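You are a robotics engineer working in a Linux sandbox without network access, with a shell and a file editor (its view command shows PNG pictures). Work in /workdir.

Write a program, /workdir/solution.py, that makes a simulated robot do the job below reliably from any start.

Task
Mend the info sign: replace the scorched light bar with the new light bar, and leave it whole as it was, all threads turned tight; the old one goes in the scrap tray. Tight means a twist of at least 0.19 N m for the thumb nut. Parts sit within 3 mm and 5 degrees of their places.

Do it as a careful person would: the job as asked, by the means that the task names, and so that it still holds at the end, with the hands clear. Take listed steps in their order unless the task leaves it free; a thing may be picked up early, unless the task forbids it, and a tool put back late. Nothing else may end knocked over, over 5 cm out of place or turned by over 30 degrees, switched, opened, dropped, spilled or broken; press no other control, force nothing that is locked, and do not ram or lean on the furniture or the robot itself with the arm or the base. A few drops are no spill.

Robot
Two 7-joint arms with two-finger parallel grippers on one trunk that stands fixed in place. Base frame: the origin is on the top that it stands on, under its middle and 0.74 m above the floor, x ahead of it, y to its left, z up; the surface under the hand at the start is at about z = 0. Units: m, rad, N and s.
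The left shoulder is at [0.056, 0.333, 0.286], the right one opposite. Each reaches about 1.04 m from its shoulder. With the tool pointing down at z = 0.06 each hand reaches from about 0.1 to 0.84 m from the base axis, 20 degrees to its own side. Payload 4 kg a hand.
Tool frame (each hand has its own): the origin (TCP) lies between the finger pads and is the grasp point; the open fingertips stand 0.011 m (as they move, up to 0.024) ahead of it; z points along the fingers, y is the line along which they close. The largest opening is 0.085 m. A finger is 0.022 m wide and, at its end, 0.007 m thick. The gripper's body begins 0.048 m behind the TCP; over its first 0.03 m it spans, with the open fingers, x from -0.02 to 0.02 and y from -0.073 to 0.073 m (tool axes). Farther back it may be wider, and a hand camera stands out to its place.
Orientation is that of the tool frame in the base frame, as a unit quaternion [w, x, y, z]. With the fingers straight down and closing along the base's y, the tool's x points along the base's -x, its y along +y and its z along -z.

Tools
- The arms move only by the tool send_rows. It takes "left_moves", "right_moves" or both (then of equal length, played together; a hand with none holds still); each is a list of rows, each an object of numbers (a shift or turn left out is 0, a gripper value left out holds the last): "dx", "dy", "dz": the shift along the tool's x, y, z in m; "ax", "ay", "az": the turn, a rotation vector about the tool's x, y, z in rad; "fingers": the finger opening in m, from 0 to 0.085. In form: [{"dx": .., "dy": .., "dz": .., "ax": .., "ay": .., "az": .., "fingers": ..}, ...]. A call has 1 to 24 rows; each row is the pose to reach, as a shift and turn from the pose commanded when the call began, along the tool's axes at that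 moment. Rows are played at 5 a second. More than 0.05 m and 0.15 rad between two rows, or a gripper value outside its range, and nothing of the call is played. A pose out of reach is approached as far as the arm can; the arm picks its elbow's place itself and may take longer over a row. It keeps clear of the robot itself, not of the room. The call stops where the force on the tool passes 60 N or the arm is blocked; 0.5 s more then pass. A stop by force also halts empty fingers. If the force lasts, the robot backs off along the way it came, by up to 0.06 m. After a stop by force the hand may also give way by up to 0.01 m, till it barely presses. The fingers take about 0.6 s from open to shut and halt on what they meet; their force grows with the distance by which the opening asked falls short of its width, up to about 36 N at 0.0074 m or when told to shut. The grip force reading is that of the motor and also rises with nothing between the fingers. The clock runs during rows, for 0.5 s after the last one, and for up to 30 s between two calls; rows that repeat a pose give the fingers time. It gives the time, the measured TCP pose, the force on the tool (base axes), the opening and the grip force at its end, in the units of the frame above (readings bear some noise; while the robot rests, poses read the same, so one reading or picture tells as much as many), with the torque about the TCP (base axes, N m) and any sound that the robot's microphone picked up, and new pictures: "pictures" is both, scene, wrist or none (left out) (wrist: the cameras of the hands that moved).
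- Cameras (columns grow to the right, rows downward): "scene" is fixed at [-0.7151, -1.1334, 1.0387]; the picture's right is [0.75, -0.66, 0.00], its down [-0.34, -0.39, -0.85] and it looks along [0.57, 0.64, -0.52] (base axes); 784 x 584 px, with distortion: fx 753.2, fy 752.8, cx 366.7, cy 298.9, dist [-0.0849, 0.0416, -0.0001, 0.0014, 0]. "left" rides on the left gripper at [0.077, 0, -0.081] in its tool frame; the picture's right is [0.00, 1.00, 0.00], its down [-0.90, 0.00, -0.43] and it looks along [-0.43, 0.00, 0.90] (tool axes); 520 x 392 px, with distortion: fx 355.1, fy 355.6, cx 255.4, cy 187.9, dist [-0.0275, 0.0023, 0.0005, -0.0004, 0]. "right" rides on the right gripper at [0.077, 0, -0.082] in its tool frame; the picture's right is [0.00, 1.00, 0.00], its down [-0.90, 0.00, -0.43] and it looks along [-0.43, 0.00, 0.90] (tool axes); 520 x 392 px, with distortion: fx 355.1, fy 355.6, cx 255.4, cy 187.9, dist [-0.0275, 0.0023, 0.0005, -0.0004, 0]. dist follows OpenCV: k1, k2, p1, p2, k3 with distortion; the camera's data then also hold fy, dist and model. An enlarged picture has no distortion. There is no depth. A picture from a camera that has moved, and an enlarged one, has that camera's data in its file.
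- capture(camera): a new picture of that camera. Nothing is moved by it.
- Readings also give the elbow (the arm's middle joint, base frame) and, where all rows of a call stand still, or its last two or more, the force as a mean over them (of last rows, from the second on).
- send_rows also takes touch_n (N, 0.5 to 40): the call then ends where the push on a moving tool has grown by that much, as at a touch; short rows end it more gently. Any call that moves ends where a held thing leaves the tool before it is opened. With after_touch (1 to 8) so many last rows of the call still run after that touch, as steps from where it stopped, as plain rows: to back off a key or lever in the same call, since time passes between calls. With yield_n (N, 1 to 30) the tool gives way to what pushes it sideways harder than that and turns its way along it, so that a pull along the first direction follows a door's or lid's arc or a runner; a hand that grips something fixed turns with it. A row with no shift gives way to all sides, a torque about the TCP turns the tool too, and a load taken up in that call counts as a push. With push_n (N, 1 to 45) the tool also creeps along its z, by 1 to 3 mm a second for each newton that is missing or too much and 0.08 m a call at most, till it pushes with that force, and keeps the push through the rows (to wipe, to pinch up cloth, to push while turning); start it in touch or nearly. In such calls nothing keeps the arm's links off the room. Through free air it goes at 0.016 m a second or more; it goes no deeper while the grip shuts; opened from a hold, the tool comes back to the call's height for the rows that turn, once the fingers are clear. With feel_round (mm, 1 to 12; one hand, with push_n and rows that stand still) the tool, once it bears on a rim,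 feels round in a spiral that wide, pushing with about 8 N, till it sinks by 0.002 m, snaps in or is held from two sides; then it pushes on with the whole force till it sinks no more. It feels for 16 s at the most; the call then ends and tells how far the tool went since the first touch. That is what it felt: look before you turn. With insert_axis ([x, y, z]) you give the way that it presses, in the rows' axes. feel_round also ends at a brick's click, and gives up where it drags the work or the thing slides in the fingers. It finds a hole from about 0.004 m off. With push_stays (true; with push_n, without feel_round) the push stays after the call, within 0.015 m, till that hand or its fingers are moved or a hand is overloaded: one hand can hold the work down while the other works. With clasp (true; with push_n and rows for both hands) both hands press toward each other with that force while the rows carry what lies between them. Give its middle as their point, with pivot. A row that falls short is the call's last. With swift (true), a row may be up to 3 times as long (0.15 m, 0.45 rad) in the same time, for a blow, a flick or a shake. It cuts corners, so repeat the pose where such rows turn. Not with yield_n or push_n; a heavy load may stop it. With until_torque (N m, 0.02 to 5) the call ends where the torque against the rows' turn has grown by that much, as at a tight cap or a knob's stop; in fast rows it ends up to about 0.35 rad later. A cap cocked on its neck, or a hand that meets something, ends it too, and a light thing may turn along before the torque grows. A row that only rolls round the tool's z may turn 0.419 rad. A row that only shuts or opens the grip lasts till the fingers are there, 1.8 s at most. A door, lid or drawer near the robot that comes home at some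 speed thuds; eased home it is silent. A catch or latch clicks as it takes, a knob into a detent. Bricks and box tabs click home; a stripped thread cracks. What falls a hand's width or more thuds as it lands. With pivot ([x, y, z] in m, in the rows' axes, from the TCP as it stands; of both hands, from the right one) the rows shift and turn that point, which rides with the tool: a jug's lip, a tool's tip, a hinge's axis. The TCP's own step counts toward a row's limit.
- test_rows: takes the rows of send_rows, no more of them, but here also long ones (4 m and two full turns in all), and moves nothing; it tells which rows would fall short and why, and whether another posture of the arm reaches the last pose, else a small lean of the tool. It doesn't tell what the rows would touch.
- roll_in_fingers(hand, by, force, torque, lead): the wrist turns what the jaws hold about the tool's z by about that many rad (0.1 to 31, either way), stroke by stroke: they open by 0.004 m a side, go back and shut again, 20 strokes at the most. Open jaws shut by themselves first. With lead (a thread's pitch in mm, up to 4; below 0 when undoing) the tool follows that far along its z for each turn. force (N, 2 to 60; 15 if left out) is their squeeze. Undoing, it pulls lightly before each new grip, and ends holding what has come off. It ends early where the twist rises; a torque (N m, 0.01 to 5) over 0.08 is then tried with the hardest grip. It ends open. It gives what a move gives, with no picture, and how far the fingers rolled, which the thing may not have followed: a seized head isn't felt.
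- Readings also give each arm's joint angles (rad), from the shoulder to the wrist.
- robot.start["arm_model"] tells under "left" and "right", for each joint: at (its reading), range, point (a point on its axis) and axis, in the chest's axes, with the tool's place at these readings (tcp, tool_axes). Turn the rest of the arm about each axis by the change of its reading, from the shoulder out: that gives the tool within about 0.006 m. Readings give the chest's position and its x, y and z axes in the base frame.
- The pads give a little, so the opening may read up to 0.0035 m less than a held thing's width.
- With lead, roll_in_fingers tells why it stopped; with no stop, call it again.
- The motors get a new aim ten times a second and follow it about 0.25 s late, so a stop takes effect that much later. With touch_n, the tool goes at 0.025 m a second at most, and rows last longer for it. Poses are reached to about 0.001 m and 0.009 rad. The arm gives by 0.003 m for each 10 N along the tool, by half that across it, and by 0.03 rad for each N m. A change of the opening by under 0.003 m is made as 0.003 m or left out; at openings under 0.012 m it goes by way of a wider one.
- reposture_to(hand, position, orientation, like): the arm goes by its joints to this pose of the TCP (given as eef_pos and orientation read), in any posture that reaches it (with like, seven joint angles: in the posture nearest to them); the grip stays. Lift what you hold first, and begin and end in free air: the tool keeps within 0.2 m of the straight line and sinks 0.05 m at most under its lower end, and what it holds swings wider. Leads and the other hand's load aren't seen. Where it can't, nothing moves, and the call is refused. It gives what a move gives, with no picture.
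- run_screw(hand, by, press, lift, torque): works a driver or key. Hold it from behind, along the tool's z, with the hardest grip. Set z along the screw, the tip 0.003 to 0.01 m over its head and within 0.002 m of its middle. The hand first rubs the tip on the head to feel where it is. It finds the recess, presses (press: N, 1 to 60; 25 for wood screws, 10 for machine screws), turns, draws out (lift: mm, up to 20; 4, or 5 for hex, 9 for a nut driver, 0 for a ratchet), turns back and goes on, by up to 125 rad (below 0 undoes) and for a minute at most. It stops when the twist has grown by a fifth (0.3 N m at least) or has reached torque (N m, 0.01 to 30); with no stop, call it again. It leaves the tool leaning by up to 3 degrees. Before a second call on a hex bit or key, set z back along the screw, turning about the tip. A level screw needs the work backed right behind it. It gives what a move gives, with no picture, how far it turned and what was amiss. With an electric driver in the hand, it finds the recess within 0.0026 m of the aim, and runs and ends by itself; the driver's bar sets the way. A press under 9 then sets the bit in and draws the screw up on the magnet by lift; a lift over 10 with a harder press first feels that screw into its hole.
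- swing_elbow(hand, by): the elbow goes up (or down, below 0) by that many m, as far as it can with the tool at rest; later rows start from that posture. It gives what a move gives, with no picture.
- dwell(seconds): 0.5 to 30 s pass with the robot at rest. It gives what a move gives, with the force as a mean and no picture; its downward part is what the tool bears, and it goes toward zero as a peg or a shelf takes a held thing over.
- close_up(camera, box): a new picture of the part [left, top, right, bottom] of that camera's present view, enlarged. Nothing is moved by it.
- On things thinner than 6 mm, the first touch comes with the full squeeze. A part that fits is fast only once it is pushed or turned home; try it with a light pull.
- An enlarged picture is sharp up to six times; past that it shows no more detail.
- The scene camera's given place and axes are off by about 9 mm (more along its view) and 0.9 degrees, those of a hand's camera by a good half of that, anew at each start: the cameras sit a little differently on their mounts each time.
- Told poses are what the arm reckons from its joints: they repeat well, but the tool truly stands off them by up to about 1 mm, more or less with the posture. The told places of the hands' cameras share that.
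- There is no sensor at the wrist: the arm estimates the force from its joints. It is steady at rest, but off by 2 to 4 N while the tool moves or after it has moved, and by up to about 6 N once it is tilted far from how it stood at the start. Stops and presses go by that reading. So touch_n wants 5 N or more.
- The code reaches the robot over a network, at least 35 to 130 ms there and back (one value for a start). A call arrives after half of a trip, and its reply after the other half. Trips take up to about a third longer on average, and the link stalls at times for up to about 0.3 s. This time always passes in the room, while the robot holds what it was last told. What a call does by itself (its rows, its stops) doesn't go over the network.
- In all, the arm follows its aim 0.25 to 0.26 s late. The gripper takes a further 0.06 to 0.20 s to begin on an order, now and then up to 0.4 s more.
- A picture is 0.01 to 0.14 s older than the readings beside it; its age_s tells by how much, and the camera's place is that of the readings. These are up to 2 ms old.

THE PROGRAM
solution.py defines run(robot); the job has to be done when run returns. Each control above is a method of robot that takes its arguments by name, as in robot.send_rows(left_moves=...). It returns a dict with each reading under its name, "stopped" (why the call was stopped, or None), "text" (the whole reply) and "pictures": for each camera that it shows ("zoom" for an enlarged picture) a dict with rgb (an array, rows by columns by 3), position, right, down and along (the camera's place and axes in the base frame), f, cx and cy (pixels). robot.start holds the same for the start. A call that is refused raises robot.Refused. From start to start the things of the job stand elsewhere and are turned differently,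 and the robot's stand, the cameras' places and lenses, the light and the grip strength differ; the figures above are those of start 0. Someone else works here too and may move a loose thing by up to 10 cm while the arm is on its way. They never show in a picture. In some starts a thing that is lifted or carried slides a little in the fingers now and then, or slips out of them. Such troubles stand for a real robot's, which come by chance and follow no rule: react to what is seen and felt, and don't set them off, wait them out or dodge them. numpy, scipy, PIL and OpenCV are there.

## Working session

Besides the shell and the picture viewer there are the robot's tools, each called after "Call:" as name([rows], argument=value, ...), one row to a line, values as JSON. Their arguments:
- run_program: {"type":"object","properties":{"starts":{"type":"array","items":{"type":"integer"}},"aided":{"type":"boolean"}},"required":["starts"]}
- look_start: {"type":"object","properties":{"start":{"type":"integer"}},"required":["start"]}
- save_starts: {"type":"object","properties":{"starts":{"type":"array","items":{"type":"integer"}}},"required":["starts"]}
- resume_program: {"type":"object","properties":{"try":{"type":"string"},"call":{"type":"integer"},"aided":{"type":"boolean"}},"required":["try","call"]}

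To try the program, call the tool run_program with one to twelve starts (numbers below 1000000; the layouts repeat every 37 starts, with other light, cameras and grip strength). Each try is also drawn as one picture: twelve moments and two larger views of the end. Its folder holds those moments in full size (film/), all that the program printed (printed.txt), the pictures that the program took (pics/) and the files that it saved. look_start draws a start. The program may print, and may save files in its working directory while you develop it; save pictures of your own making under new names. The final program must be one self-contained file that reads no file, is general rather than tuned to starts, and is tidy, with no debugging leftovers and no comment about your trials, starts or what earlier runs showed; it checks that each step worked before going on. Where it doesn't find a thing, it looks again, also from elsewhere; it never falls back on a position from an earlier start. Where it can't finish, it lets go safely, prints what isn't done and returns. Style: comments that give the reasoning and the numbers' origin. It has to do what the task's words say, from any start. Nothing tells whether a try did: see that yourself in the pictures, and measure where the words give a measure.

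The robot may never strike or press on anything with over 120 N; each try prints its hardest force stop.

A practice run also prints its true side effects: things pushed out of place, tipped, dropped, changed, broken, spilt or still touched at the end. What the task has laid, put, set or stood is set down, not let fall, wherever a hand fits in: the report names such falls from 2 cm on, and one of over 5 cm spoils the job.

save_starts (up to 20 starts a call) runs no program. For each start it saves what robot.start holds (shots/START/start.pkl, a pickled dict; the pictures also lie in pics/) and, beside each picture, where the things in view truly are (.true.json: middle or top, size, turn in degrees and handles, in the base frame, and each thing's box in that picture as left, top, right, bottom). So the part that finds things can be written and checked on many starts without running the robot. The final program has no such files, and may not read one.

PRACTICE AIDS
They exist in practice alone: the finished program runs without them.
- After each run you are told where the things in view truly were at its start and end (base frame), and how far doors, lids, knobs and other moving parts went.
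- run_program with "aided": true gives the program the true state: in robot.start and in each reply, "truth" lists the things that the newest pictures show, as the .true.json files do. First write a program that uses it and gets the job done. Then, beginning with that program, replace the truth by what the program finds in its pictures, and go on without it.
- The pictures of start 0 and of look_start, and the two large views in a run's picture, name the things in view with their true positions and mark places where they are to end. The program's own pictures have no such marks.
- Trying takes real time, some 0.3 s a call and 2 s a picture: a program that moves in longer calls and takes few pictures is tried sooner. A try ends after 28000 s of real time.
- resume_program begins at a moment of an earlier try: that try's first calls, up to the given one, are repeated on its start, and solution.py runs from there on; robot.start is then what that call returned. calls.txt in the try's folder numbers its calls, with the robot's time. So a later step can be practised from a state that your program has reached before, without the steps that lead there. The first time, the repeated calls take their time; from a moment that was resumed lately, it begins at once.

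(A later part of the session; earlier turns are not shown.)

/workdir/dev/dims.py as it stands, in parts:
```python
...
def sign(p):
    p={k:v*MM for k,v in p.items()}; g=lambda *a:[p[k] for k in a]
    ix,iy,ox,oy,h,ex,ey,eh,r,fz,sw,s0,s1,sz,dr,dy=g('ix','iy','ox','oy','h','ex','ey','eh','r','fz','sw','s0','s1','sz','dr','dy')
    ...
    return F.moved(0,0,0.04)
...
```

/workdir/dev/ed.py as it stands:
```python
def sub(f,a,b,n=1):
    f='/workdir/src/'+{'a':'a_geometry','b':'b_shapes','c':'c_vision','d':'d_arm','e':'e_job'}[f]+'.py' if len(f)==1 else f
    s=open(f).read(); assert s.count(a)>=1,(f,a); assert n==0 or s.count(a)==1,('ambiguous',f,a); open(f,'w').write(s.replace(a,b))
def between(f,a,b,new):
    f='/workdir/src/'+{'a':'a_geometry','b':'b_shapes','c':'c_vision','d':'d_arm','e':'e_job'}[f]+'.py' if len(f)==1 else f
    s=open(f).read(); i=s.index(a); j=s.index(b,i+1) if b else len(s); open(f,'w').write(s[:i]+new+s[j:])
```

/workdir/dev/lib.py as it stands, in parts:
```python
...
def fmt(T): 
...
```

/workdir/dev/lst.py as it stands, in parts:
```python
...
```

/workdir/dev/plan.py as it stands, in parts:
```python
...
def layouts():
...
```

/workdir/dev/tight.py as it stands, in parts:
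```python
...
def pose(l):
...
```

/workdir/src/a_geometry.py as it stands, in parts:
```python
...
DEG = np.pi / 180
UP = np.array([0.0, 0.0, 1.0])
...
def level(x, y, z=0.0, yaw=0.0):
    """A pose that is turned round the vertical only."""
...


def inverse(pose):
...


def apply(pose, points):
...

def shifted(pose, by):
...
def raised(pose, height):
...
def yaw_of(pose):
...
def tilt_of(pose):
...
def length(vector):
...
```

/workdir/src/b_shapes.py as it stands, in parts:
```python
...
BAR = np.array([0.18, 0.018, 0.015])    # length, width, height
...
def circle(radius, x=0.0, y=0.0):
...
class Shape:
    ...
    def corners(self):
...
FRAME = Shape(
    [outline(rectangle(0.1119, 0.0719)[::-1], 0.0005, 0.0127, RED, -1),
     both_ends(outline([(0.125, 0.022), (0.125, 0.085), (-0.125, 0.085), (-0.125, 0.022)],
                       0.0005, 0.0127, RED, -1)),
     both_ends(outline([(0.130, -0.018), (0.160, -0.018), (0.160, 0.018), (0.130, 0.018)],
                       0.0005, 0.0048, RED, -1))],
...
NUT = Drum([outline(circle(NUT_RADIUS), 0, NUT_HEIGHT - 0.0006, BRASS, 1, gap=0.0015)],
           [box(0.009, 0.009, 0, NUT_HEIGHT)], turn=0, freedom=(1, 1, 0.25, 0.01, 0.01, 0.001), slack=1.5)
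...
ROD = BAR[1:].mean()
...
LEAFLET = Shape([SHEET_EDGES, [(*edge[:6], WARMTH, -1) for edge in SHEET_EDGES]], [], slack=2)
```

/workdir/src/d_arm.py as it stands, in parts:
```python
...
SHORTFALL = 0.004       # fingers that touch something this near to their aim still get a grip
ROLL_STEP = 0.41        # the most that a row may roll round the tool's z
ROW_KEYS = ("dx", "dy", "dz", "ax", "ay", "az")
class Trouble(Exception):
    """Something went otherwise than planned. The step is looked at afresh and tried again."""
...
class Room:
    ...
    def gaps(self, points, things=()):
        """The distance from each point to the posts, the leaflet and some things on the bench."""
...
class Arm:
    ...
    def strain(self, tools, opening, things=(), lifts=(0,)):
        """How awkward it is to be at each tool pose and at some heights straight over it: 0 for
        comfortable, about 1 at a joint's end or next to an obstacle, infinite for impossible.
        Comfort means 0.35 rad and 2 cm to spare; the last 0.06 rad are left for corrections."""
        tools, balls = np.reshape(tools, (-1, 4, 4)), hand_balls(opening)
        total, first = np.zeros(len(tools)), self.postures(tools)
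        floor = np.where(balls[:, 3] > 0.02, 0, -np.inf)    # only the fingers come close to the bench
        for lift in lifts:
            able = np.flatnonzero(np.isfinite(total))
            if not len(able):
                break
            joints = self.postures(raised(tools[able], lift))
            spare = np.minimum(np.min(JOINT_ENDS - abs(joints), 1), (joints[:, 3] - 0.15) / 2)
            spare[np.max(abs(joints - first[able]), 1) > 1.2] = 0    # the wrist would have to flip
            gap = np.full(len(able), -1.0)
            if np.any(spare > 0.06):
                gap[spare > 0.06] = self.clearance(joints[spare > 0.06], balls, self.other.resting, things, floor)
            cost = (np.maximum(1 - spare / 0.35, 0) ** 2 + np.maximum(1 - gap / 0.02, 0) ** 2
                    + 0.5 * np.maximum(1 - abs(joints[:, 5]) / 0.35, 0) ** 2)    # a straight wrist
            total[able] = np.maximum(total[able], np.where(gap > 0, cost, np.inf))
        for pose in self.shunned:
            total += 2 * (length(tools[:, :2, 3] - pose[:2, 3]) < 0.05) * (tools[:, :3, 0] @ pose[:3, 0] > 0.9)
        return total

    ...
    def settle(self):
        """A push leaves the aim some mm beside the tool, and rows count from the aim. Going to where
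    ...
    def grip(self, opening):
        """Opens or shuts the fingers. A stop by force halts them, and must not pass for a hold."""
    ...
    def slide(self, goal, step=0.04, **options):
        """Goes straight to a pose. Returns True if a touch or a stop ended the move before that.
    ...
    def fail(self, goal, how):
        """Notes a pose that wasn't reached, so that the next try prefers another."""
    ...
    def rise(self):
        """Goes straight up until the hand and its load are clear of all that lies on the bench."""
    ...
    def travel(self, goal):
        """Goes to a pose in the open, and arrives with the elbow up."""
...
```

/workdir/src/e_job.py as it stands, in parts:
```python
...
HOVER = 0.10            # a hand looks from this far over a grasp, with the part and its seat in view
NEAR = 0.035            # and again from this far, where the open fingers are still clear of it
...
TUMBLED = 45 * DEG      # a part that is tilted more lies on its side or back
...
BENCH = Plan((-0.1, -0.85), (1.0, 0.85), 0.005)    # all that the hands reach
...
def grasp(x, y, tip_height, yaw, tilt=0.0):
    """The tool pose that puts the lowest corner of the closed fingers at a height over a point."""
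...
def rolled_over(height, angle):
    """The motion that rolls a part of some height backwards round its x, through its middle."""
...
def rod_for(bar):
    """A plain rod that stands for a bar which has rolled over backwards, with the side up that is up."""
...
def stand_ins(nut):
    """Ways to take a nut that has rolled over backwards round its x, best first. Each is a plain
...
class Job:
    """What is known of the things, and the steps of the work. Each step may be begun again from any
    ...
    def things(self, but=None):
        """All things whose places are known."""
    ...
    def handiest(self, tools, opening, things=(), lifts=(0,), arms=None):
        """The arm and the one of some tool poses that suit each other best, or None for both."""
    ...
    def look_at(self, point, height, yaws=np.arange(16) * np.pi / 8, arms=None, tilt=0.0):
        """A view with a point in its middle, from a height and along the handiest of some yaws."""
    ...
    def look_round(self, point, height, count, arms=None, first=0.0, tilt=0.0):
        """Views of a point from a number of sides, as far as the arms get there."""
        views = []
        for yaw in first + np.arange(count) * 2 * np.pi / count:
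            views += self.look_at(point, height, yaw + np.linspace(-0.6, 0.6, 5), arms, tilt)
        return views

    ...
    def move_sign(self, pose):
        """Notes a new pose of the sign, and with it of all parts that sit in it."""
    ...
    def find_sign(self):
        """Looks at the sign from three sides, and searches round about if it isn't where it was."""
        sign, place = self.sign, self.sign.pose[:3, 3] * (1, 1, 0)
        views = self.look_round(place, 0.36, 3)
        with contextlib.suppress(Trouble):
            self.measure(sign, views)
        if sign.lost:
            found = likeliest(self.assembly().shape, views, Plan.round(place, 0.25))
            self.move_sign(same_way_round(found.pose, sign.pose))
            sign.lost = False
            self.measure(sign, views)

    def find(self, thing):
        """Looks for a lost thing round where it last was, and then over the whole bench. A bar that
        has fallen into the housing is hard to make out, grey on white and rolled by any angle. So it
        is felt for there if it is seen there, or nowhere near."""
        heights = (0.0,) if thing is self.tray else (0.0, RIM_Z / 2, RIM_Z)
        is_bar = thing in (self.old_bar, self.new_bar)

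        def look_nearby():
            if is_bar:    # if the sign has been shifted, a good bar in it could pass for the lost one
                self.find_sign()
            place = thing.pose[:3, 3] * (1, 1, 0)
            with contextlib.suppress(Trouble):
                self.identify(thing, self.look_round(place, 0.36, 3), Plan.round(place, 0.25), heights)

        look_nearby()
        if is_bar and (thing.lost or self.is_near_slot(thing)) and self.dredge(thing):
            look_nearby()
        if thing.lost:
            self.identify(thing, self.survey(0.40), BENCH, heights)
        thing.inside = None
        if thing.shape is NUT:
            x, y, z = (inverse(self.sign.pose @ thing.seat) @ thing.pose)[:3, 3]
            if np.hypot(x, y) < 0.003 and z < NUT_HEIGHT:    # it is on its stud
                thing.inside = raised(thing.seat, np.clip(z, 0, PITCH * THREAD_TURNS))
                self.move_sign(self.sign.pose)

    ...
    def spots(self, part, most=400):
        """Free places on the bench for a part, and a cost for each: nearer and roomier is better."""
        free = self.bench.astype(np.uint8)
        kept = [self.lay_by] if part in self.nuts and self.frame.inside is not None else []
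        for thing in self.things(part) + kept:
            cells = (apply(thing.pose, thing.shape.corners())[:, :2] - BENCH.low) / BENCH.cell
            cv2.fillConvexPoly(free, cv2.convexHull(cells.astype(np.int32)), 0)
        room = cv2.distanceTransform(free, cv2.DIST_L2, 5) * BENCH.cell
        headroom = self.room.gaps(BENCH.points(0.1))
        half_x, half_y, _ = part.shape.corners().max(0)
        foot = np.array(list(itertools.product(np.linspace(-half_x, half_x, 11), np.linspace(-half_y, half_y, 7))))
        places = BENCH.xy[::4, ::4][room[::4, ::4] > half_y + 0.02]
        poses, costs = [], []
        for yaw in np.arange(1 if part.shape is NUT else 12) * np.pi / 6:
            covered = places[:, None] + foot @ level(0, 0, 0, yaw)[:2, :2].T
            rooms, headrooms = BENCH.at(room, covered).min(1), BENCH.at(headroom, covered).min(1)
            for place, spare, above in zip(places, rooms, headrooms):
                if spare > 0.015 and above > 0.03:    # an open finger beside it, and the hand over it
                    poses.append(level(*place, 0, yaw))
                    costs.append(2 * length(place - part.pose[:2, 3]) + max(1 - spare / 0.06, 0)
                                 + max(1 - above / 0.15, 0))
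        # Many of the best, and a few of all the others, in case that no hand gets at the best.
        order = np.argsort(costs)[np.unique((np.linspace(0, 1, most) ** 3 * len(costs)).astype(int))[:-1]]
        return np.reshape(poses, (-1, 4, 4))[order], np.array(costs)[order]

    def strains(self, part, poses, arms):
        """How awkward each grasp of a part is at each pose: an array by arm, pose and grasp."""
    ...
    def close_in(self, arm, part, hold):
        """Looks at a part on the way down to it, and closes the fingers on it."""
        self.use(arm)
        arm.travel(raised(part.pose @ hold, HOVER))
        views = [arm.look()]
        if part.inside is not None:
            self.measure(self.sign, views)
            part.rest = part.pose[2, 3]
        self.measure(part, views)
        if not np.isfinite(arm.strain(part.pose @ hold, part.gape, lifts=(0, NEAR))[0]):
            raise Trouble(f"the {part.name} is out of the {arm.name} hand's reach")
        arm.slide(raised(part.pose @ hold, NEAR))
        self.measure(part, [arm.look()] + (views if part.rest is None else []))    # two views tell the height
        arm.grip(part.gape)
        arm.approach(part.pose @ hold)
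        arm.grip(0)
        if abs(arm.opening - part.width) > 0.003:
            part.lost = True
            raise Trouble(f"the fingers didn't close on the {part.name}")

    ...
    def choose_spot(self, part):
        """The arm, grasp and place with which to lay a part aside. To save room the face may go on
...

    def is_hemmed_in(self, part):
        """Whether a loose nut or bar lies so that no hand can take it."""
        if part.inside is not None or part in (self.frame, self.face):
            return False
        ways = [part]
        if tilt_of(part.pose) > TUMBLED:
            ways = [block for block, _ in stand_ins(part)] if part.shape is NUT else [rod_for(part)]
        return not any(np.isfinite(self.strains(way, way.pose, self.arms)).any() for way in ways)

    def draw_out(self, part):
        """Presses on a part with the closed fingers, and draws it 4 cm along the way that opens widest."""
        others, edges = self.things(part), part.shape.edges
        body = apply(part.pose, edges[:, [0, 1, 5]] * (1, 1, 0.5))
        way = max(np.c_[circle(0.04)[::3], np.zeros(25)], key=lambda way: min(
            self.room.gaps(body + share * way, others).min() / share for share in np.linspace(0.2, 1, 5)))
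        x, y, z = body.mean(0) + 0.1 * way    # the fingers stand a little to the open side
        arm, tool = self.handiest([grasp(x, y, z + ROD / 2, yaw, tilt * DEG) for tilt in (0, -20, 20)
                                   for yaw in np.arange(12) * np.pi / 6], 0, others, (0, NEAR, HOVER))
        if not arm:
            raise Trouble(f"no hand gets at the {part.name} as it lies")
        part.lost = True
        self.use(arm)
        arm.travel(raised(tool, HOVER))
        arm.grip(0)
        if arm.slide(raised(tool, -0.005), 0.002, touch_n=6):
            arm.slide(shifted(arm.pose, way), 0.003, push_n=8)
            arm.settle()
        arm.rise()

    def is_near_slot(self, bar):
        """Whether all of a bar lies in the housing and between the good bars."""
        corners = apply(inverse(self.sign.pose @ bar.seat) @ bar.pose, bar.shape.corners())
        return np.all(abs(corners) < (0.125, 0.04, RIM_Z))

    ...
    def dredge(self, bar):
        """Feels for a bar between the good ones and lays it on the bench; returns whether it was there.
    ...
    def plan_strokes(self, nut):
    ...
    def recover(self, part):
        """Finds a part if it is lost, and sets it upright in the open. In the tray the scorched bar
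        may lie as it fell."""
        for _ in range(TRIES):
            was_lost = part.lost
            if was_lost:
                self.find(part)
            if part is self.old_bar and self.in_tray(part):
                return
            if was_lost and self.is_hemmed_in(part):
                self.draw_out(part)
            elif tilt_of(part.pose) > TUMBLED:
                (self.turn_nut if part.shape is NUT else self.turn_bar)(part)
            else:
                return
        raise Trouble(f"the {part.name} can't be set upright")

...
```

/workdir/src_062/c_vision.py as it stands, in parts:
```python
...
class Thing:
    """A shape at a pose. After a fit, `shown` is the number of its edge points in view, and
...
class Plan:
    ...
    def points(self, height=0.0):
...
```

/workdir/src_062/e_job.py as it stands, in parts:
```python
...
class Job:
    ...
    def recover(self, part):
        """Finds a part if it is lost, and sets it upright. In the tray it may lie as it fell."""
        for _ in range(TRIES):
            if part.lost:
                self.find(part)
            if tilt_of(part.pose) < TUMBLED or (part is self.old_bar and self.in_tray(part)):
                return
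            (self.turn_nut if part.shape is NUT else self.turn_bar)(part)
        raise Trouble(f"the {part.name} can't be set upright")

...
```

```bash
cd /workdir; cat dev/lib.py; sed -n 60,100p dev/fake.py; cat dev/plan.py | head -20; sed -n 150,200p dev/hooks.py
```

```text
import glob,sys,time
for _f in sorted(glob.glob('/workdir/src/*.py')): exec(compile(open(_f).read(),_f,'exec'))
sys.path.insert(0,'/workdir/dev')
from lst import load,sheet
def mkview(s,cam):
    T=np.eye(4); T[:3,:3]=s['R']; T[:3,3]=s['p']; return View(s,cam,T,s['w'])
def true(S,name):
    for s in S:
        t=s['truth']; t=t['things'] if isinstance(t,dict) else t
        for x in t or []:
            if x['name']==name: return level(*x['centre'][:2],0,np.radians(x['yaw']))
def draw(view,things,scale=2,others=()):
    im=np.clip(view.rgb*view.camera.gain*255,0,255).astype(np.uint8); im=cv2.resize(im,None,fx=scale,fy=scale,interpolation=cv2.INTER_CUBIC)
    m=cv2.resize(view.clear,None,fx=scale,fy=scale,interpolation=0); im[(m-cv2.erode(m,None))>0]=(255,0,255)
    for t in things:
        P,px,n,ch,sg=visible_edges(view,t,[o for o in list(things)+list(others) if o is not t])
        if not len(P): continue
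        d,st=find_edges(view,px,n,ch,sg,2)
        for p,nn,dd,ss in zip(px,n,d,st):
            ok=ss>FAINT and abs(dd)<1.2
            cv2.circle(im,tuple(np.round(((p+.5)*scale-.5)*16).astype(int)),int(8*scale+4),(0,255,0) if ok else (255,0,0),-1,cv2.LINE_AA,4)
    return im
def fmt(T): 
    return '(%.1f %.1f %.1f | %.2f %.2f %.2f)'%(*T[:3,3]*1000,*(T[2,1]/DEG,-T[2,0]/DEG),yaw_of(T)/DEG)
    def tell_bars_apart(s):
        ys=np.roll(SLOT_YS,s.st)
        for b,y in zip([s.old_bar,*s.good_bars],ys): b.seat=b.inside=level(0,y,SLOT_Z)
        s.new_bar.seat=s.old_bar.seat; s.move_sign(s.sign.pose)
    def close_in(s,arm,part,hold):
        s.r.width=part.width; super().close_in(arm,part,hold)
        s.r.notes.append('%s:%s%s'%(part.name.split()[0][:5],arm.name[0].upper(),'' if 'bar' not in part.name else '(t%d)'%round(np.arccos(-hold[2,2])/DEG)))
    def plan_strokes(s,n):
        r=super().plan_strokes(n)
        if r[2]-r[1]<3.9: s.r.notes.append('sweep%.1f'%(r[2]-r[1]))
        return r
    def choose(s,*a,**k):
        r=super().choose(*a,**k); s.r.notes.append('c%.1f'%r[0]); return r
for st in (map(int,sys.argv[1:]) if len(sys.argv)>1 else range(37)):
    r=Fake(LAY[st][0]); j=J(r); j.r=r; r.job=j; j.truth=LAY[st][1]; j.st=st; t0=time.time(); ok=True
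    for name,step in j.steps():
        try: step()
        except Trouble as e: r.notes.append(f'FAIL {name}: {e}'); break
    print(st,'sim %.0f cpu %.0f'%(r.t,time.time()-t0),' '.join(r.notes),flush=True)
import json,pickle,numpy as np,cv2
def layouts():
    out=[]
    for s in range(37):
        d=pickle.load(open(f'shots/{s}/start.pkl','rb')); T={}
        for c in ['scene','left','right']:
            for t in json.load(open(f'shots/{s}/pics/000_{c}.true.json'))['things']: T[t['name']]=t
        out.append((d,T))
    return out
if __name__=='__main__':
    W=240; sc=150
    sheet=np.full((5*190,8*W,3),255,np.uint8)
    for s,(d,T) in enumerate(layouts()):
        im=np.full((190,W,3),235,np.uint8); px=lambda p:(int(W/2-p[1]*sc),int(165-p[0]*sc))
        def rect(c,yaw,a,b,col):
            R=np.array([[np.cos(yaw),-np.sin(yaw)],[np.sin(yaw),np.cos(yaw)]])
            cv2.fillPoly(im,[np.array([px(np.array(c[:2])+R@[i*a/2,j*b/2]) for i,j in [(1,1),(1,-1),(-1,-1),(-1,1)]])],col)
        for n,col in [('repair leaflet',(150,150,150)),('sign housing',(200,50,0)),('scrap tray',(0,0,220)),('new light bar',(0,150,150))]:
            if n in T: t=T[n]; rect(t['centre'],np.radians(t['yaw']),t['size'][0],t['size'][1],col)
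        for y in (0.33,-0.33):
    rng = _S['rng'] = np.random.default_rng(_RESUME.get('seed', 0) + (0 if _RESUME.get('k') else int(np.sum(robot.start['pictures']['left']['rgb'][100], dtype=int))))
    if _RESUME.get('slips'):
        _S['slips'] = {key: int(rng.integers(0, 5)) for key, chance in _RESUME['slips'].items() if rng.random() < chance}; _say('slips', _S['slips'])
    if _RESUME.get('k'):
        p.start = {h + k: v for h in ('left', 'right') for k, v in {'_orientation': [0, 0, 1, 0], '_eef_pos': [0, 0, 0], '_joint angles': [0] * 7, '_contact_force': [0] * 3, '_wrist_torque': [0] * 3, '_grip_width': 0.085}.items()}
    try: _run(p)
    except Exception: _say('CRASH', _tb.format_exc()); print(_tb.format_exc()[-1200:])
    _say('END cpu %.0f' % _time.process_time())
```

```bash
cd /workdir; cat > /tmp/e1.py <<'EOF'
import sys; sys.path.insert(0,'/workdir/dev')
from ed import *
between('e','    def is_hemmed_in(self, part):','    def is_near_slot','''    def is_hemmed_in(self, part):
        """Whether a loose nut or bar lies so that each grasp is impossible or has already failed."""
        if part.inside is not None or part in (self.frame, self.face):
            return False
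        ways = [part]
        if tilt_of(part.pose) > TUMBLED:
            ways = [block for block, _ in stand_ins(part)] if part.shape is NUT else [rod_for(part)]
        return all(self.strains(way, way.pose, self.arms).min() >= SHUNNED for way in ways)

    def draw_out(self, part):
        """Presses on a part with the closed fingers, and draws it 4 cm along the way that opens widest."""
        others = self.things(part)
        body = apply(part.pose, part.shape.edges[:, [0, 1, 5]] * (1, 1, 0.5))
        way = max(np.c_[circle(0.04)[::3], np.zeros(25)], key=lambda way: min(
            self.room.gaps(body + share * way, others).min() / share for share in np.linspace(0.2, 1, 5)))
        # A finger is wider than a bar, so it stands 5 mm to the open side. Its tip may come closer
        # to the leaning leaflet than the usual margin, so the room is checked from 12 mm higher up.
        x, y, z = body.mean(0) + way / 8
        tools = [grasp(x, y, z + ROD / 2, yaw) for yaw in np.arange(24) * np.pi / 12]
        arm, tool = self.handiest(tools, 0, others, (0.012, NEAR, HOVER))
        if not arm:
            raise Trouble(f"no hand gets at the {part.name} as it lies")
        part.lost = True
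        self.use(arm)
        arm.travel(raised(tool, HOVER))
        arm.grip(0)
        if arm.slide(raised(tool, -0.01), 0.002, touch_n=6):
            arm.slide(shifted(arm.pose, way), 0.003, push_n=8)
            arm.settle()
        arm.rise()

''')
sub('e','''            was_lost = part.lost
            if was_lost:
''','''            if part.lost:
''')
sub('e','if was_lost and self.is_hemmed_in(part):','if self.is_hemmed_in(part):')
sub('e','''            raise Trouble(f"the {part.name} is out of the {arm.name} hand's reach")''','''            arm.fail(part.pose @ hold, f"can't get at the {part.name}")''')
sub('d','total += 2 * (length(tools[:, :2, 3] - pose[:2, 3]) < 0.05) * (tools[:, :3, 0] @ pose[:3, 0] > 0.9)',
 'alike = (length(tools[:, :2, 3] - pose[:2, 3]) < 0.05) & (tools[:, :3, 0] @ pose[:3, 0] > 0.9)\n            total += SHUNNED * alike')
sub('d','ROLL_STEP = 0.41 ','SHUNNED = 2             # added to the strain of a pose that has failed: more than a joint at its end\nROLL_STEP = 0.41 ')
sub('e','''            views += self.look_at(point, height, yaw + np.linspace(-0.6, 0.6, 5), arms, tilt)
''','''            with contextlib.suppress(Trouble):
                views += self.look_at(point, height, yaw + np.linspace(-0.6, 0.6, 5), arms, tilt)
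''')
sub('e','''        if is_bar and (thing.lost or self.is_near_slot(thing)) and self.dredge(thing):
''','''        is_open = self.face.inside is None
        if is_bar and is_open and (thing.lost or self.is_near_slot(thing)) and self.dredge(thing):
''')
EOF
python /tmp/e1.py
cat > dev/x19.py <<'EOF'
from lib import *
from plan import layouts
LAY=layouts()
class R:
    def __init__(s,d): s.start=d
for st in range(37):
    d,T=LAY[st]; j=Job(R(d))
    P=lambda n: level(*T[n]['centre'][:2],0,T[n]['yaw']*DEG)
    j.room.leaflet=Thing(LEAFLET,P('repair leaflet')@level(0,-0.0965))
    j.move_sign(P('sign housing')); j.tray.pose=P('scrap tray'); j.new_bar.pose=P('new light bar') if 'new light bar' in T else level(0.155,-0.609,0,-70*DEG)
    out='%2d start-hemmed %d min %.2f | '%(st,j.is_hemmed_in(j.new_bar),j.strains(j.new_bar,j.new_bar.pose,j.arms).min())
    def use(a): raise StopIteration
    j.use=use
    for name,walls in (('leaf',[j.room.leaflet.pose@level(x,0,0) for x in (-0.15,-0.07,0,0.07,0.15)]),('wall',[j.sign.pose@level(0,0,0,y)@level(0,-0.085,0) for y in (0,np.pi)])):
        for kind in ('up','side','nut'):
            out+=' %s-%s '%(name,kind)
            for w in walls:
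                p=j.nuts[0] if kind=='nut' else j.new_bar; keep=p.pose,p.inside; p.inside=None
                p.pose=w@(level(0,-0.009) if kind=='up' else level(0,-0.0125) if kind=='nut' else level(0,-0.0075,0.0015)@rolled_over(BAR[2],np.pi/2))
                if j.room.gaps(apply(p.pose,p.shape.corners()*0.5+0.004*UP),[j.tray]+([j.sign] if name=='leaf' else [])).min()<(-0.01 if name=='leaf' else 0): c='x'
                elif not j.is_hemmed_in(p): c='.'
                else:
                    try: j.draw_out(p)
                    except StopIteration: c='o'
                    except Trouble: c='F'
                p.lost=False; p.pose,p.inside=keep; out+=c
    print(out, fmt(j.room.leaflet.pose))
EOF
cd /workdir && PYTHONPATH=dev python dev/x19.py
```

```text
Traceback (most recent call last):
  File "/workdir/dev/x19.py", line 1, in <module>
    from lib import *
  File "/workdir/dev/lib.py", line 2, in <module>
    for _f in sorted(glob.glob('/workdir/src/*.py')): exec(compile(open(_f).read(),_f,'exec'))
                                                      ~~~~^^^^^^^^^^^^^^^^^^^^^^^^^^^^^^^^^^^^
  File "/workdir/src/a_geometry.py", line 19, in <module>
    import cv2
ModuleNotFoundError: No module named 'cv2'
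```

```bash
cd /workdir && python dev/x19.py
```

```text
 0 start-hemmed 0 min 0.00 |  leaf-up ooooo leaf-side ooooo leaf-nut ooooo wall-up oo wall-side oo wall-nut .. (566.4 -192.7 0.0 | 0.00 -0.00 -104.00)
 1 start-hemmed 0 min 0.00 |  leaf-up ooooo leaf-side ooooo leaf-nut ooooo wall-up oo wall-side oF wall-nut .. (580.4 -13.3 0.0 | 0.00 -0.00 -76.00)
 2 start-hemmed 0 min 0.00 |  leaf-up ooooo leaf-side ooooo leaf-nut ooooo wall-up oo wall-side oF wall-nut .. (511.0 -61.1 0.0 | 0.00 -0.00 -84.00)
 3 start-hemmed 0 min 0.00 |  leaf-up ooooo leaf-side ooooo leaf-nut ooooo wall-up oo wall-side oo wall-nut .. (616.9 92.6 0.0 | 0.00 -0.00 -85.00)
 4 start-hemmed 0 min 0.00 |  leaf-up ooooo leaf-side ooooo leaf-nut ooooo wall-up oo wall-side oo wall-nut .. (574.2 -184.6 0.0 | 0.00 -0.00 -74.00)
 5 start-hemmed 0 min 0.00 |  leaf-up ooooo leaf-side ooooo leaf-nut ooooo wall-up oo wall-side oo wall-nut .. (589.3 46.4 0.0 | 0.00 -0.00 -101.00)
 6 start-hemmed 0 min 0.00 |  leaf-up ooooo leaf-side ooooo leaf-nut ooooo wall-up oo wall-side oo wall-nut .. (472.5 -246.7 0.0 | 0.00 -0.00 -89.00)
 7 start-hemmed 0 min 0.00 |  leaf-up ooooo leaf-side ooooo leaf-nut ooooo wall-up oo wall-side oo wall-nut .. (566.6 -116.6 0.0 | 0.00 -0.00 -92.00)
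 8 start-hemmed 0 min 0.00 |  leaf-up ooooo leaf-side ooooo leaf-nut ooooo wall-up oo wall-side oo wall-nut .. (530.2 -275.8 0.0 | 0.00 -0.00 -72.00)
 9 start-hemmed 0 min 0.00 |  leaf-up ooooo leaf-side ooooo leaf-nut ooooo wall-up oo wall-side oo wall-nut .. (630.6 143.4 0.0 | 0.00 -0.00 -92.00)
10 start-hemmed 0 min 0.00 |  leaf-up ooooo leaf-side ooooo leaf-nut ooooo wall-up oo wall-side oo wall-nut .. (547.7 -235.3 0.0 | 0.00 -0.00 -94.00)
11 start-hemmed 0 min 0.00 |  leaf-up oooFF leaf-side oooFF leaf-nut oooFF wall-up oo wall-side oo wall-nut .. (695.6 225.6 0.0 | 0.00 -0.00 -2.00)
12 start-hemmed 0 min 0.00 |  leaf-up ooooo leaf-side ooooo leaf-nut ooooo wall-up oo wall-side oo wall-nut .. (599.9 -131.4 0.0 | 0.00 -0.00 -85.00)
13 start-hemmed 0 min 0.00 |  leaf-up ooooo leaf-side ooooo leaf-nut ooooo wall-up oo wall-side oo wall-nut .. (586.4 -52.3 0.0 | 0.00 -0.00 -76.00)
14 start-hemmed 0 min 0.00 |  leaf-up ooooo leaf-side ooooo leaf-nut ooooo wall-up oF wall-side oF wall-nut .. (600.2 -0.2 0.0 | 0.00 -0.00 -97.00)
15 start-hemmed 0 min 0.00 |  leaf-up ooooo leaf-side ooooo leaf-nut ooooo wall-up oo wall-side oo wall-nut .. (475.6 -194.1 0.0 | 0.00 -0.00 -78.00)
16 start-hemmed 0 min 0.00 |  leaf-up ooooo leaf-side ooooo leaf-nut ooooo wall-up oo wall-side oo wall-nut .. (581.5 11.7 0.0 | 0.00 -0.00 -91.00)
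17 start-hemmed 0 min 0.00 |  leaf-up ooooo leaf-side ooooo leaf-nut ooooo wall-up oo wall-side oo wall-nut .. (535.6 -72.9 0.0 | 0.00 -0.00 -93.00)
18 start-hemmed 0 min 0.00 |  leaf-up ooooo leaf-side ooooo leaf-nut ooooo wall-up oo wall-side oo wall-nut .. (511.2 -244.8 0.0 | 0.00 -0.00 -83.00)
19 start-hemmed 0 min 0.00 |  leaf-up ooooo leaf-side ooooo leaf-nut ooooo wall-up oo wall-side oF wall-nut .. (538.7 -127.1 0.0 | 0.00 -0.00 -81.00)
20 start-hemmed 0 min 0.00 |  leaf-up ooooo leaf-side ooooo leaf-nut ooooo wall-up oo wall-side oo wall-nut .. (564.5 78.0 0.0 | 0.00 -0.00 -90.00)
21 start-hemmed 0 min 0.00 |  leaf-up ooooo leaf-side ooooo leaf-nut ooooo wall-up oo wall-side oo wall-nut .. (564.3 -152.6 0.0 | 0.00 -0.00 -101.00)
22 start-hemmed 0 min 0.00 |  leaf-up ooooo leaf-side ooooo leaf-nut ooooo wall-up oo wall-side oo wall-nut .. (508.0 -194.2 0.0 | 0.00 -0.00 -100.00)
23 start-hemmed 0 min 0.00 |  leaf-up ooooo leaf-side ooooo leaf-nut ooooo wall-up oo wall-side oF wall-nut .. (531.6 0.4 0.0 | 0.00 -0.00 -92.00)
24 start-hemmed 0 min 0.00 |  leaf-up ooooo leaf-side ooooo leaf-nut ooooo wall-up oo wall-side oo wall-nut .. (595.2 97.8 0.0 | 0.00 -0.00 -97.00)
25 start-hemmed 0 min 0.08 |  leaf-up ooooo leaf-side ooooo leaf-nut ooooo wall-up oo wall-side oo wall-nut .. (579.0 -337.1 0.0 | 0.00 -0.00 -84.00)
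26 start-hemmed 0 min 0.00 |  leaf-up ooooo leaf-side ooooo leaf-nut ooooo wall-up oo wall-side oo wall-nut .. (638.5 -164.0 0.0 | 0.00 -0.00 -90.00)
27 start-hemmed 0 min 0.00 |  leaf-up ooooo leaf-side ooooo leaf-nut ooooo wall-up oo wall-side oo wall-nut .. (530.6 55.9 0.0 | 0.00 -0.00 -87.00)
28 start-hemmed 0 min 0.00 |  leaf-up ooooo leaf-side ooooo leaf-nut ooooo wall-up oo wall-side oo wall-nut .. (567.6 119.9 0.0 | 0.00 -0.00 -87.00)
29 start-hemmed 0 min 0.00 |  leaf-up ooooo leaf-side ooooo leaf-nut ooooo wall-up oo wall-side oo wall-nut .. (574.6 -82.6 0.0 | 0.00 -0.00 -92.00)
30 start-hemmed 0 min 0.00 |  leaf-up ooooo leaf-side ooooo leaf-nut ooooo wall-up oo wall-side oF wall-nut .. (539.6 -23.4 0.0 | 0.00 -0.00 -88.00)
31 start-hemmed 0 min 0.00 |  leaf-up ooooo leaf-side ooooo leaf-nut ooooo wall-up oF wall-side oF wall-nut .. (568.6 2.9 0.0 | 0.00 -0.00 -87.00)
32 start-hemmed 0 min 0.00 |  leaf-up ooooo leaf-side ooooo leaf-nut ooooo wall-up oo wall-side oo wall-nut .. (592.7 -4.3 0.0 | 0.00 -0.00 -94.00)
33 start-hemmed 0 min 0.00 |  leaf-up ooooo leaf-side ooooo leaf-nut ooooo wall-up oo wall-side oo wall-nut .. (609.4 119.4 0.0 | 0.00 -0.00 -98.00)
34 start-hemmed 0 min 0.00 |  leaf-up ooooo leaf-side ooooo leaf-nut ooooo wall-up oo wall-side oo wall-nut .. (605.0 109.8 0.0 | 0.00 -0.00 -100.00)
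35 start-hemmed 0 min 0.00 |  leaf-up ooooo leaf-side ooooo leaf-nut ooooo wall-up oo wall-side oo wall-nut .. (565.0 84.9 0.0 | 0.00 -0.00 -84.00)
36 start-hemmed 0 min 0.00 |  leaf-up ooooo leaf-side ooooo leaf-nut ooooo wall-up oo wall-side oo wall-nut .. (609.6 108.6 0.0 | 0.00 -0.00 -88.00)
```

```bash
cd /workdir; cat > dev/x20.py <<'EOF'
from lib import *
from plan import layouts
LAY=layouts()
class R:
    def __init__(s,d): s.start=d
for st in range(37):
    d,T=LAY[st]; j=Job(R(d)); s=j
    P=lambda n: level(*T[n]['centre'][:2],0,T[n]['yaw']*DEG)
    j.room.leaflet=Thing(LEAFLET,P('repair leaflet')@level(0,-0.0965))
    j.move_sign(P('sign housing')); j.tray.pose=P('scrap tray'); j.new_bar.pose=P('new light bar') if 'new light bar' in T else level(0.155,-0.609,0,-70*DEG)
    x,y=np.moveaxis(BENCH.xy,-1,0)
    s.bench=((x>0)&(y>-0.29)&(y<0.45)) if st==11 else ((x>0)&(y>s.sign.pose[1,3]-0.78)&(y<max(0.42,s.sign.pose[1,3]+0.41)))
    s.bench&=apply(inverse(s.room.leaflet.pose),BENCH.points())[...,1]<0.09
    j.lay_by=Thing(FRAME,j.choose_spot(j.frame)[2]); out='%2d'%st
    for n in j.nuts:
        arm=j.plan_strokes(n)[0]; sp,c=j.spots(n)
        c=c+arm.strain(sp[:,None]@np.array([n.grasps]),n.gape,j.things(n),(SHORTFALL,NEAR,HOVER)).reshape(len(sp),8).min(1)
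        b=sp[np.argmin(c)]; out+='  from (%4.0f %4.0f) to (%4.0f %4.0f) way %3.0f above %3.0f'%(*n.pose[:2,3]*1000,*b[:2,3]*1000,1000*length((b-n.pose)[:2,3]),1000*j.room.gaps(np.array([b[:3,3]+0.1*UP]))[0]); n.pose=b; n.inside=None
    print(out)
EOF
python dev/x20.py
```

```text
 0  from ( 448  110) to ( 460  -10) way 121 above 167  from ( 202  264) to ( 200   70) way 194 above 142
 1  from ( 382  -19) to ( 240  -70) way 150 above 180  from ( 356  269) to ( 200  130) way 210 above 169
 2  from ( 358 -138) to ( 360 -230) way  92 above 185  from ( 322  150) to ( 160  130) way 164 above 136
 3  from ( 319  -32) to ( 320 -130) way  98 above 253  from ( 355  256) to ( 500  150) way 180 above 135
 4  from ( 219 -184) to ( 300 -270) way 118 above 173  from ( 323   86) to ( 360  170) way  91 above 180Traceback (most recent call last):
  File "/workdir/dev/x20.py", line 16, in <module>
    arm=j.plan_strokes(n)[0]; sp,c=j.spots(n)
        ~~~~~~~~~~~~~~^^^
  File "/workdir/src/e_job.py", line 887, in plan_strokes
    raise Trouble("no hand has room to turn the nut")
lib.Trouble: no hand has room to turn the nut
```

```bash
cd /workdir; sed -i 's/    j.lay_by=Thing/    j.move_sign(j.choose_berth()); j.lay_by=Thing/' dev/x20.py; python dev/x20.py > /tmp/before.txt
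python - <<'EOF'
import sys; sys.path.insert(0,'/workdir/dev')
from ed import *
sub('e','''                    costs.append(2 * length(place - part.pose[:2, 3]) + max(1 - spare / 0.06, 0)
                                 + max(1 - above / 0.15, 0))
''','''                    costs.append(2 * length(place - part.pose[:2, 3]) + max(1 - spare / 0.06, 0)
                                 + max(berth - above, 0) / 0.15)
''')
sub('e','''        poses, costs = [], []
''','''        berth = 0.22 if part.shape is NUT else 0.15    # from robot and leaflet; a nut may slip and roll
        poses, costs = [], []
''')
EOF
python dev/x20.py > /tmp/after.txt; paste -d'\n' /tmp/before.txt /tmp/after.txt
```

```text
 0  from ( 448  110) to ( 460  -10) way 121 above 167  from ( 202  264) to ( 200   70) way 194 above 142
 0  from ( 448  110) to ( 380  -30) way 156 above 232  from ( 202  264) to ( 320   10) way 280 above 250
 1  from ( 382  -19) to ( 240  -70) way 150 above 180  from ( 356  269) to ( 200  130) way 210 above 169
 1  from ( 382  -19) to ( 280  -70) way 114 above 219  from ( 356  269) to ( 200  130) way 210 above 169
 2  from ( 358 -138) to ( 360 -230) way  92 above 185  from ( 322  150) to ( 160  130) way 164 above 136
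 2  from ( 358 -138) to ( 340 -230) way  94 above 203  from ( 322  150) to ( 160  130) way 164 above 136
 3  from ( 319  -32) to ( 320 -130) way  98 above 253  from ( 355  256) to ( 500  150) way 180 above 135
 3  from ( 319  -32) to ( 320 -130) way  98 above 253  from ( 355  256) to ( 400 -110) way 369 above 244
 4  from ( 219 -184) to ( 300 -270) way 118 above 173  from ( 323   86) to ( 360  170) way  91 above 180
 4  from ( 219 -184) to ( 360 -250) way 155 above 235  from ( 323   86) to ( 380  230) way 155 above 232
 5  from ( 450  140) to ( 440   10) way 130 above 160  from ( 210  302) to ( 200  110) way 192 above 158
 5  from ( 450  140) to ( 360   10) way 158 above 230  from ( 210  302) to ( 280   50) way 262 above 215
 6  from ( 392  -93) to ( 320 -230) way 155 above 171  from ( 133   39) to ( 100  150) way 116 above 111
 6  from ( 392  -93) to ( 300 -230) way 165 above 186  from ( 133   39) to ( 100  150) way 116 above 111
 7  from ( 254  -16) to ( 380  -90) way 146 above 202  from ( 348  258) to ( 440   30) way 246 above 153
 7  from ( 254  -16) to ( 360  -90) way 129 above 220  from ( 348  258) to ( 420  -10) way 278 above 169
 8  from ( 267 -279) to ( 420 -230) way 161 above 116  from ( 251   11) to ( 360   70) way 124 above 161
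 8  from ( 267 -279) to ( 420 -250) way 156 above 122  from ( 251   11) to ( 360   70) way 124 above 161
 9  from ( 473  129) to ( 480   10) way 119 above 165  from ( 211  251) to ( 240   50) way 203 above 175
 9  from ( 473  129) to ( 400  -10) way 157 above 236  from ( 211  251) to ( 300   30) way 239 above 232
10  from ( 379 -215) to ( 420  -10) way 209 above 163  from ( 197   11) to ( 360   70) way 174 above 221
10  from ( 379 -215) to ( 360   70) way 285 above 221  from ( 197   11) to ( 300   90) way 130 above 243
11  from ( 520   12) to ( 560   90) way  87 above 160  from ( 426 -262) to ( 620 -210) way 201 above 426
11  from ( 520   12) to ( 560   90) way  87 above 160  from ( 426 -262) to ( 620 -210) way 201 above 426
12  from ( 454 -209) to ( 500 -290) way  93 above 136  from ( 214  -47) to ( 220   50) way  97 above 156
12  from ( 454 -209) to ( 400 -310) way 115 above 227  from ( 214  -47) to ( 400  310) way 403 above 237
13  from ( 211   51) to ( 240  -50) way 105 above 175  from ( 381  285) to ( 440  350) way  87 above 206
13  from ( 211   51) to ( 300  -70) way 150 above 238  from ( 381  285) to ( 420  370) way  93 above 230
14  from ( 452 -236) to ( 420 -330) way 100 above 159  from ( 412   52) to ( 260   50) way 152 above 195
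14  from ( 452 -236) to ( 400 -430) way 201 above 231  from ( 412   52) to ( 300   70) way 113 above 238
15  from ( 182 -174) to ( 340 -210) way 162 above 157  from ( 332   74) to ( 360  170) way 100 above 160
15  from ( 182 -174) to ( 320 -230) way 149 above 178  from ( 332   74) to ( 400  250) way 189 above 230
16  from ( 322   10) to ( 320  -90) way 100 above 263  from ( 382  294) to ( 400  -70) way 364 above 196
16  from ( 322   10) to ( 320  -90) way 100 above 263  from ( 382  294) to ( 620  510) way 321 above 279
17  from ( 397 -152) to ( 280 -270) way 166 above 154  from ( 165   22) to ( 140  110) way  91 above 108
17  from ( 397 -152) to ( 280 -270) way 166 above 154  from ( 165   22) to ( 320   50) way 157 above 233
18  from ( 203 -237) to ( 380 -230) way 178 above 150  from ( 287   41) to ( 340  130) way 104 above 173
18  from ( 203 -237) to ( 360 -250) way 158 above 170  from ( 287   41) to ( 360  190) way 166 above 230
19  from ( 297 -134) to ( 220 -190) way  95 above 139  from ( 381  144) to ( 380  230) way  86 above 158
19  from ( 297 -134) to ( 320 -190) way  61 above 220  from ( 381  144) to ( 400  310) way 167 above 233
20  from ( 243  105) to ( 240  -10) way 115 above 170  from ( 483  267) to ( 420   30) way 245 above 164
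20  from ( 243  105) to ( 300  -30) way 147 above 232  from ( 483  267) to ( 380  -10) way 296 above 200
21  from ( 394 -340) to ( 440  -50) way 294 above 162  from ( 276  -76) to ( 220   10) way 102 above 150
21  from ( 394 -340) to ( 260 -650) way 337 above 302  from ( 276  -76) to ( 300  -10) way  70 above 230
22  from ( 160 -145) to ( 300 -250) way 175 above 179  from ( 376   49) to ( 440  110) way  89 above 142
22  from ( 160 -145) to ( 320 -230) way 181 above 195  from ( 376   49) to ( 380  130) way  81 above 198
23  from ( 417 -190) to ( 280 -270) way 158 above 154  from ( 299   74) to ( 200 -110) way 209 above 158
23  from ( 417 -190) to ( 340 -270) way 111 above 198  from ( 299   74) to ( 320  130) way  59 above 228
24  from ( 408   63) to ( 240   50) way 169 above 175  from ( 414  353) to ( 620  490) way 248 above 172
24  from ( 408   63) to ( 260   70) way 149 above 199  from ( 414  353) to ( 620  550) way 285 above 232
25  from ( 392 -225) to ( 440 -310) way  98 above 156  from ( 234   19) to ( 260  110) way  95 above 212
25  from ( 392 -225) to ( 360 -330) way 110 above 225  from ( 234   19) to ( 280  110) way 102 above 231
26  from ( 350 -173) to ( 300 -250) way  92 above 179  from ( 490   81) to ( 320  110) way 173 above 265
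26  from ( 350 -173) to ( 360 -270) way  98 above 231  from ( 490   81) to ( 320  110) way 173 above 265
27  from ( 233   40) to ( 240  -70) way 110 above 180  from ( 333  312) to ( 400   30) way 290 above 153
27  from ( 233   40) to ( 300  -50) way 112 above 234  from ( 333  312) to ( 300 -130) way 443 above 237
28  from ( 400  -47) to ( 280 -110) way 136 above 231  from ( 360  241) to ( 280  310) way 106 above 147
28  from ( 400  -47) to ( 280 -110) way 136 above 231  from ( 360  241) to ( 320  310) way  80 above 186
29  from ( 165 -176) to ( 320 -250) way 171 above 197  from ( 367   32) to ( 460   70) way 101 above 142
29  from ( 165 -176) to ( 340 -230) way 183 above 222  from ( 367   32) to ( 400 -170) way 205 above 188
30  from ( 422  -55) to ( 260  -90) way 166 above 205  from ( 314  213) to ( 300  310) way  98 above 167
30  from ( 422  -55) to ( 260  -90) way 166 above 205  from ( 314  213) to ( 340  290) way  81 above 203
31  from ( 398   13) to ( 360  -70) way  91 above 224  from ( 444  299) to ( 240   50) way 322 above 175
31  from ( 398   13) to ( 360  -70) way  91 above 224  from ( 444  299) to ( 300  -30) way 359 above 232
32  from ( 354  -69) to ( 240  -90) way 116 above 187  from ( 454  203) to ( 460  290) way  87 above 172
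32  from ( 354  -69) to ( 260 -110) way 103 above 212  from ( 454  203) to ( 400  290) way 102 above 225
33  from ( 473   62) to ( 320  -10) way 169 above 250  from ( 319  308) to ( 220  150) way 187 above 167
33  from ( 473   62) to ( 320  -10) way 169 above 250  from ( 319  308) to ( 260   90) way 226 above 205
34  from ( 176   66) to ( 280  -70) way 172 above 219  from ( 436  194) to ( 440   10) way 184 above 165
34  from ( 176   66) to ( 300  -70) way 185 above 238  from ( 436  194) to ( 380  -30) way 231 above 211
35  from ( 377  -19) to ( 440  -90) way  95 above 162  from ( 151  163) to ( 340 -150) way 366 above 257
35  from ( 377  -19) to ( 360 -130) way 112 above 237  from ( 151  163) to ( 340 -210) way 418 above 230
36  from ( 235  146) to ( 400   90) way 174 above 223  from ( 385  394) to ( 440  470) way  94 above 175
36  from ( 235  146) to ( 400   90) way 174 above 223  from ( 385  394) to ( 380  490) way  96 above 228
```

```bash
cd /workdir; python - <<'EOF'
import sys; sys.path.insert(0,'/workdir/dev')
from ed import *
sub('e','''+ max(berth - above, 0) / 0.15)
''','''+ shyness * max(1 - above / 0.15, 0))
''')
sub('e','''        berth = 0.22 if part.shape is NUT else 0.15    # from robot and leaflet; a nut may slip and roll
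''','''        shyness = 3 if part.shape is NUT else 1    # of the robot and the leaflet: a dropped nut rolls
''')
sub('e','''        tools = [grasp(x, y, z + ROD / 2, yaw) for yaw in np.arange(24) * np.pi / 12]
''','''        tools = [grasp(x, y, z + ROD / 2, yaw_of(part.pose) + yaw) for yaw in np.arange(24) * np.pi / 12]
''')
EOF
python dev/x20.py > /tmp/after.txt; diff /tmp/before.txt /tmp/after.txt | grep '^[<>]' | sort -k2,2n -s; python dev/x19.py | grep F; AT=4 EXP=dev/exp_hem.py python dev/build.py dev 3
```

```text
<  0  from ( 448  110) to ( 460  -10) way 121 above 167  from ( 202  264) to ( 200   70) way 194 above 142
>  0  from ( 448  110) to ( 460  -10) way 121 above 167  from ( 202  264) to ( 220   70) way 195 above 161
<  1  from ( 382  -19) to ( 240  -70) way 150 above 180  from ( 356  269) to ( 200  130) way 210 above 169
>  1  from ( 382  -19) to ( 240  -70) way 150 above 180  from ( 356  269) to ( 200  110) way 223 above 158
<  2  from ( 358 -138) to ( 360 -230) way  92 above 185  from ( 322  150) to ( 160  130) way 164 above 136
>  2  from ( 358 -138) to ( 360 -230) way  92 above 185  from ( 322  150) to ( 180  130) way 144 above 152
<  3  from ( 319  -32) to ( 320 -130) way  98 above 253  from ( 355  256) to ( 500  150) way 180 above 135
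>  3  from ( 319  -32) to ( 320 -130) way  98 above 253  from ( 355  256) to ( 480   10) way 276 above 163
<  5  from ( 450  140) to ( 440   10) way 130 above 160  from ( 210  302) to ( 200  110) way 192 above 158
>  5  from ( 450  140) to ( 420   10) way 133 above 177  from ( 210  302) to ( 220   90) way 212 above 168
<  7  from ( 254  -16) to ( 380  -90) way 146 above 202  from ( 348  258) to ( 440   30) way 246 above 153
>  7  from ( 254  -16) to ( 380  -90) way 146 above 202  from ( 348  258) to ( 420  -10) way 278 above 169
<  8  from ( 267 -279) to ( 420 -230) way 161 above 116  from ( 251   11) to ( 360   70) way 124 above 161
>  8  from ( 267 -279) to ( 360   70) way 361 above 161  from ( 251   11) to ( 420  110) way 196 above 181
< 12  from ( 454 -209) to ( 500 -290) way  93 above 136  from ( 214  -47) to ( 220   50) way  97 above 156
> 12  from ( 454 -209) to ( 480 -290) way  85 above 154  from ( 214  -47) to ( 300 -310) way 277 above 167
< 15  from ( 182 -174) to ( 340 -210) way 162 above 157  from ( 332   74) to ( 360  170) way 100 above 160
> 15  from ( 182 -174) to ( 340 -230) way 167 above 160  from ( 332   74) to ( 360  170) way 100 above 160
< 17  from ( 397 -152) to ( 280 -270) way 166 above 154  from ( 165   22) to ( 140  110) way  91 above 108
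> 17  from ( 397 -152) to ( 300 -270) way 152 above 173  from ( 165   22) to ( 200  110) way  94 above 158
< 18  from ( 203 -237) to ( 380 -230) way 178 above 150  from ( 287   41) to ( 340  130) way 104 above 173
> 18  from ( 203 -237) to ( 360 -250) way 158 above 170  from ( 287   41) to ( 340  130) way 104 above 173
< 19  from ( 297 -134) to ( 220 -190) way  95 above 139  from ( 381  144) to ( 380  230) way  86 above 158
> 19  from ( 297 -134) to ( 260 -190) way  67 above 170  from ( 381  144) to ( 400  250) way 108 above 174
< 21  from ( 394 -340) to ( 440  -50) way 294 above 162  from ( 276  -76) to ( 220   10) way 102 above 150
> 21  from ( 394 -340) to ( 440  -50) way 294 above 162  from ( 276  -76) to ( 240   10) way  93 above 170
< 22  from ( 160 -145) to ( 300 -250) way 175 above 179  from ( 376   49) to ( 440  110) way  89 above 142
> 22  from ( 160 -145) to ( 300 -250) way 175 above 179  from ( 376   49) to ( 420  110) way  75 above 160
< 23  from ( 417 -190) to ( 280 -270) way 158 above 154  from ( 299   74) to ( 200 -110) way 209 above 158
> 23  from ( 417 -190) to ( 300 -270) way 141 above 173  from ( 299   74) to ( 200 -130) way 227 above 169
< 25  from ( 392 -225) to ( 440 -310) way  98 above 156  from ( 234   19) to ( 260  110) way  95 above 212
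> 25  from ( 392 -225) to ( 420 -310) way  90 above 174  from ( 234   19) to ( 260  110) way  95 above 212
< 27  from ( 233   40) to ( 240  -70) way 110 above 180  from ( 333  312) to ( 400   30) way 290 above 153
> 27  from ( 233   40) to ( 240  -70) way 110 above 180  from ( 333  312) to ( 380  -30) way 346 above 173
< 28  from ( 400  -47) to ( 280 -110) way 136 above 231  from ( 360  241) to ( 280  310) way 106 above 147
> 28  from ( 400  -47) to ( 280 -110) way 136 above 231  from ( 360  241) to ( 300  310) way  92 above 167
< 29  from ( 165 -176) to ( 320 -250) way 171 above 197  from ( 367   32) to ( 460   70) way 101 above 142
> 29  from ( 165 -176) to ( 320 -250) way 171 above 197  from ( 367   32) to ( 440   70) way  82 above 160
 1 start-hemmed 0 min 0.00 |  leaf-up ooooo leaf-side ooooo leaf-nut ooooo wall-up oo wall-side oF wall-nut .. (580.4 -13.3 0.0 | 0.00 -0.00 -76.00)
 2 start-hemmed 0 min 0.00 |  leaf-up ooooo leaf-side ooooo leaf-nut ooooo wall-up oo wall-side oF wall-nut .. (511.0 -61.1 0.0 | 0.00 -0.00 -84.00)
11 start-hemmed 0 min 0.00 |  leaf-up oooFF leaf-side oooFF leaf-nut oooFF wall-up oo wall-side oo wall-nut .. (695.6 225.6 0.0 | 0.00 -0.00 -2.00)
14 start-hemmed 0 min 0.00 |  leaf-up ooooo leaf-side ooooo leaf-nut ooooo wall-up oF wall-side oF wall-nut .. (600.2 -0.2 0.0 | 0.00 -0.00 -97.00)
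19 start-hemmed 0 min 0.00 |  leaf-up ooooo leaf-side ooooo leaf-nut ooooo wall-up oo wall-side oF wall-nut .. (538.7 -127.1 0.0 | 0.00 -0.00 -81.00)
23 start-hemmed 0 min 0.00 |  leaf-up ooooo leaf-side ooooo leaf-nut ooooo wall-up oo wall-side oF wall-nut .. (531.6 0.4 0.0 | 0.00 -0.00 -92.00)
30 start-hemmed 0 min 0.00 |  leaf-up ooooo leaf-side ooooo leaf-nut ooooo wall-up oo wall-side oF wall-nut .. (539.6 -23.4 0.0 | 0.00 -0.00 -88.00)
31 start-hemmed 0 min 0.00 |  leaf-up ooooo leaf-side ooooo leaf-nut ooooo wall-up oF wall-side oF wall-nut .. (568.6 2.9 0.0 | 0.00 -0.00 -87.00)
2195 lines
```

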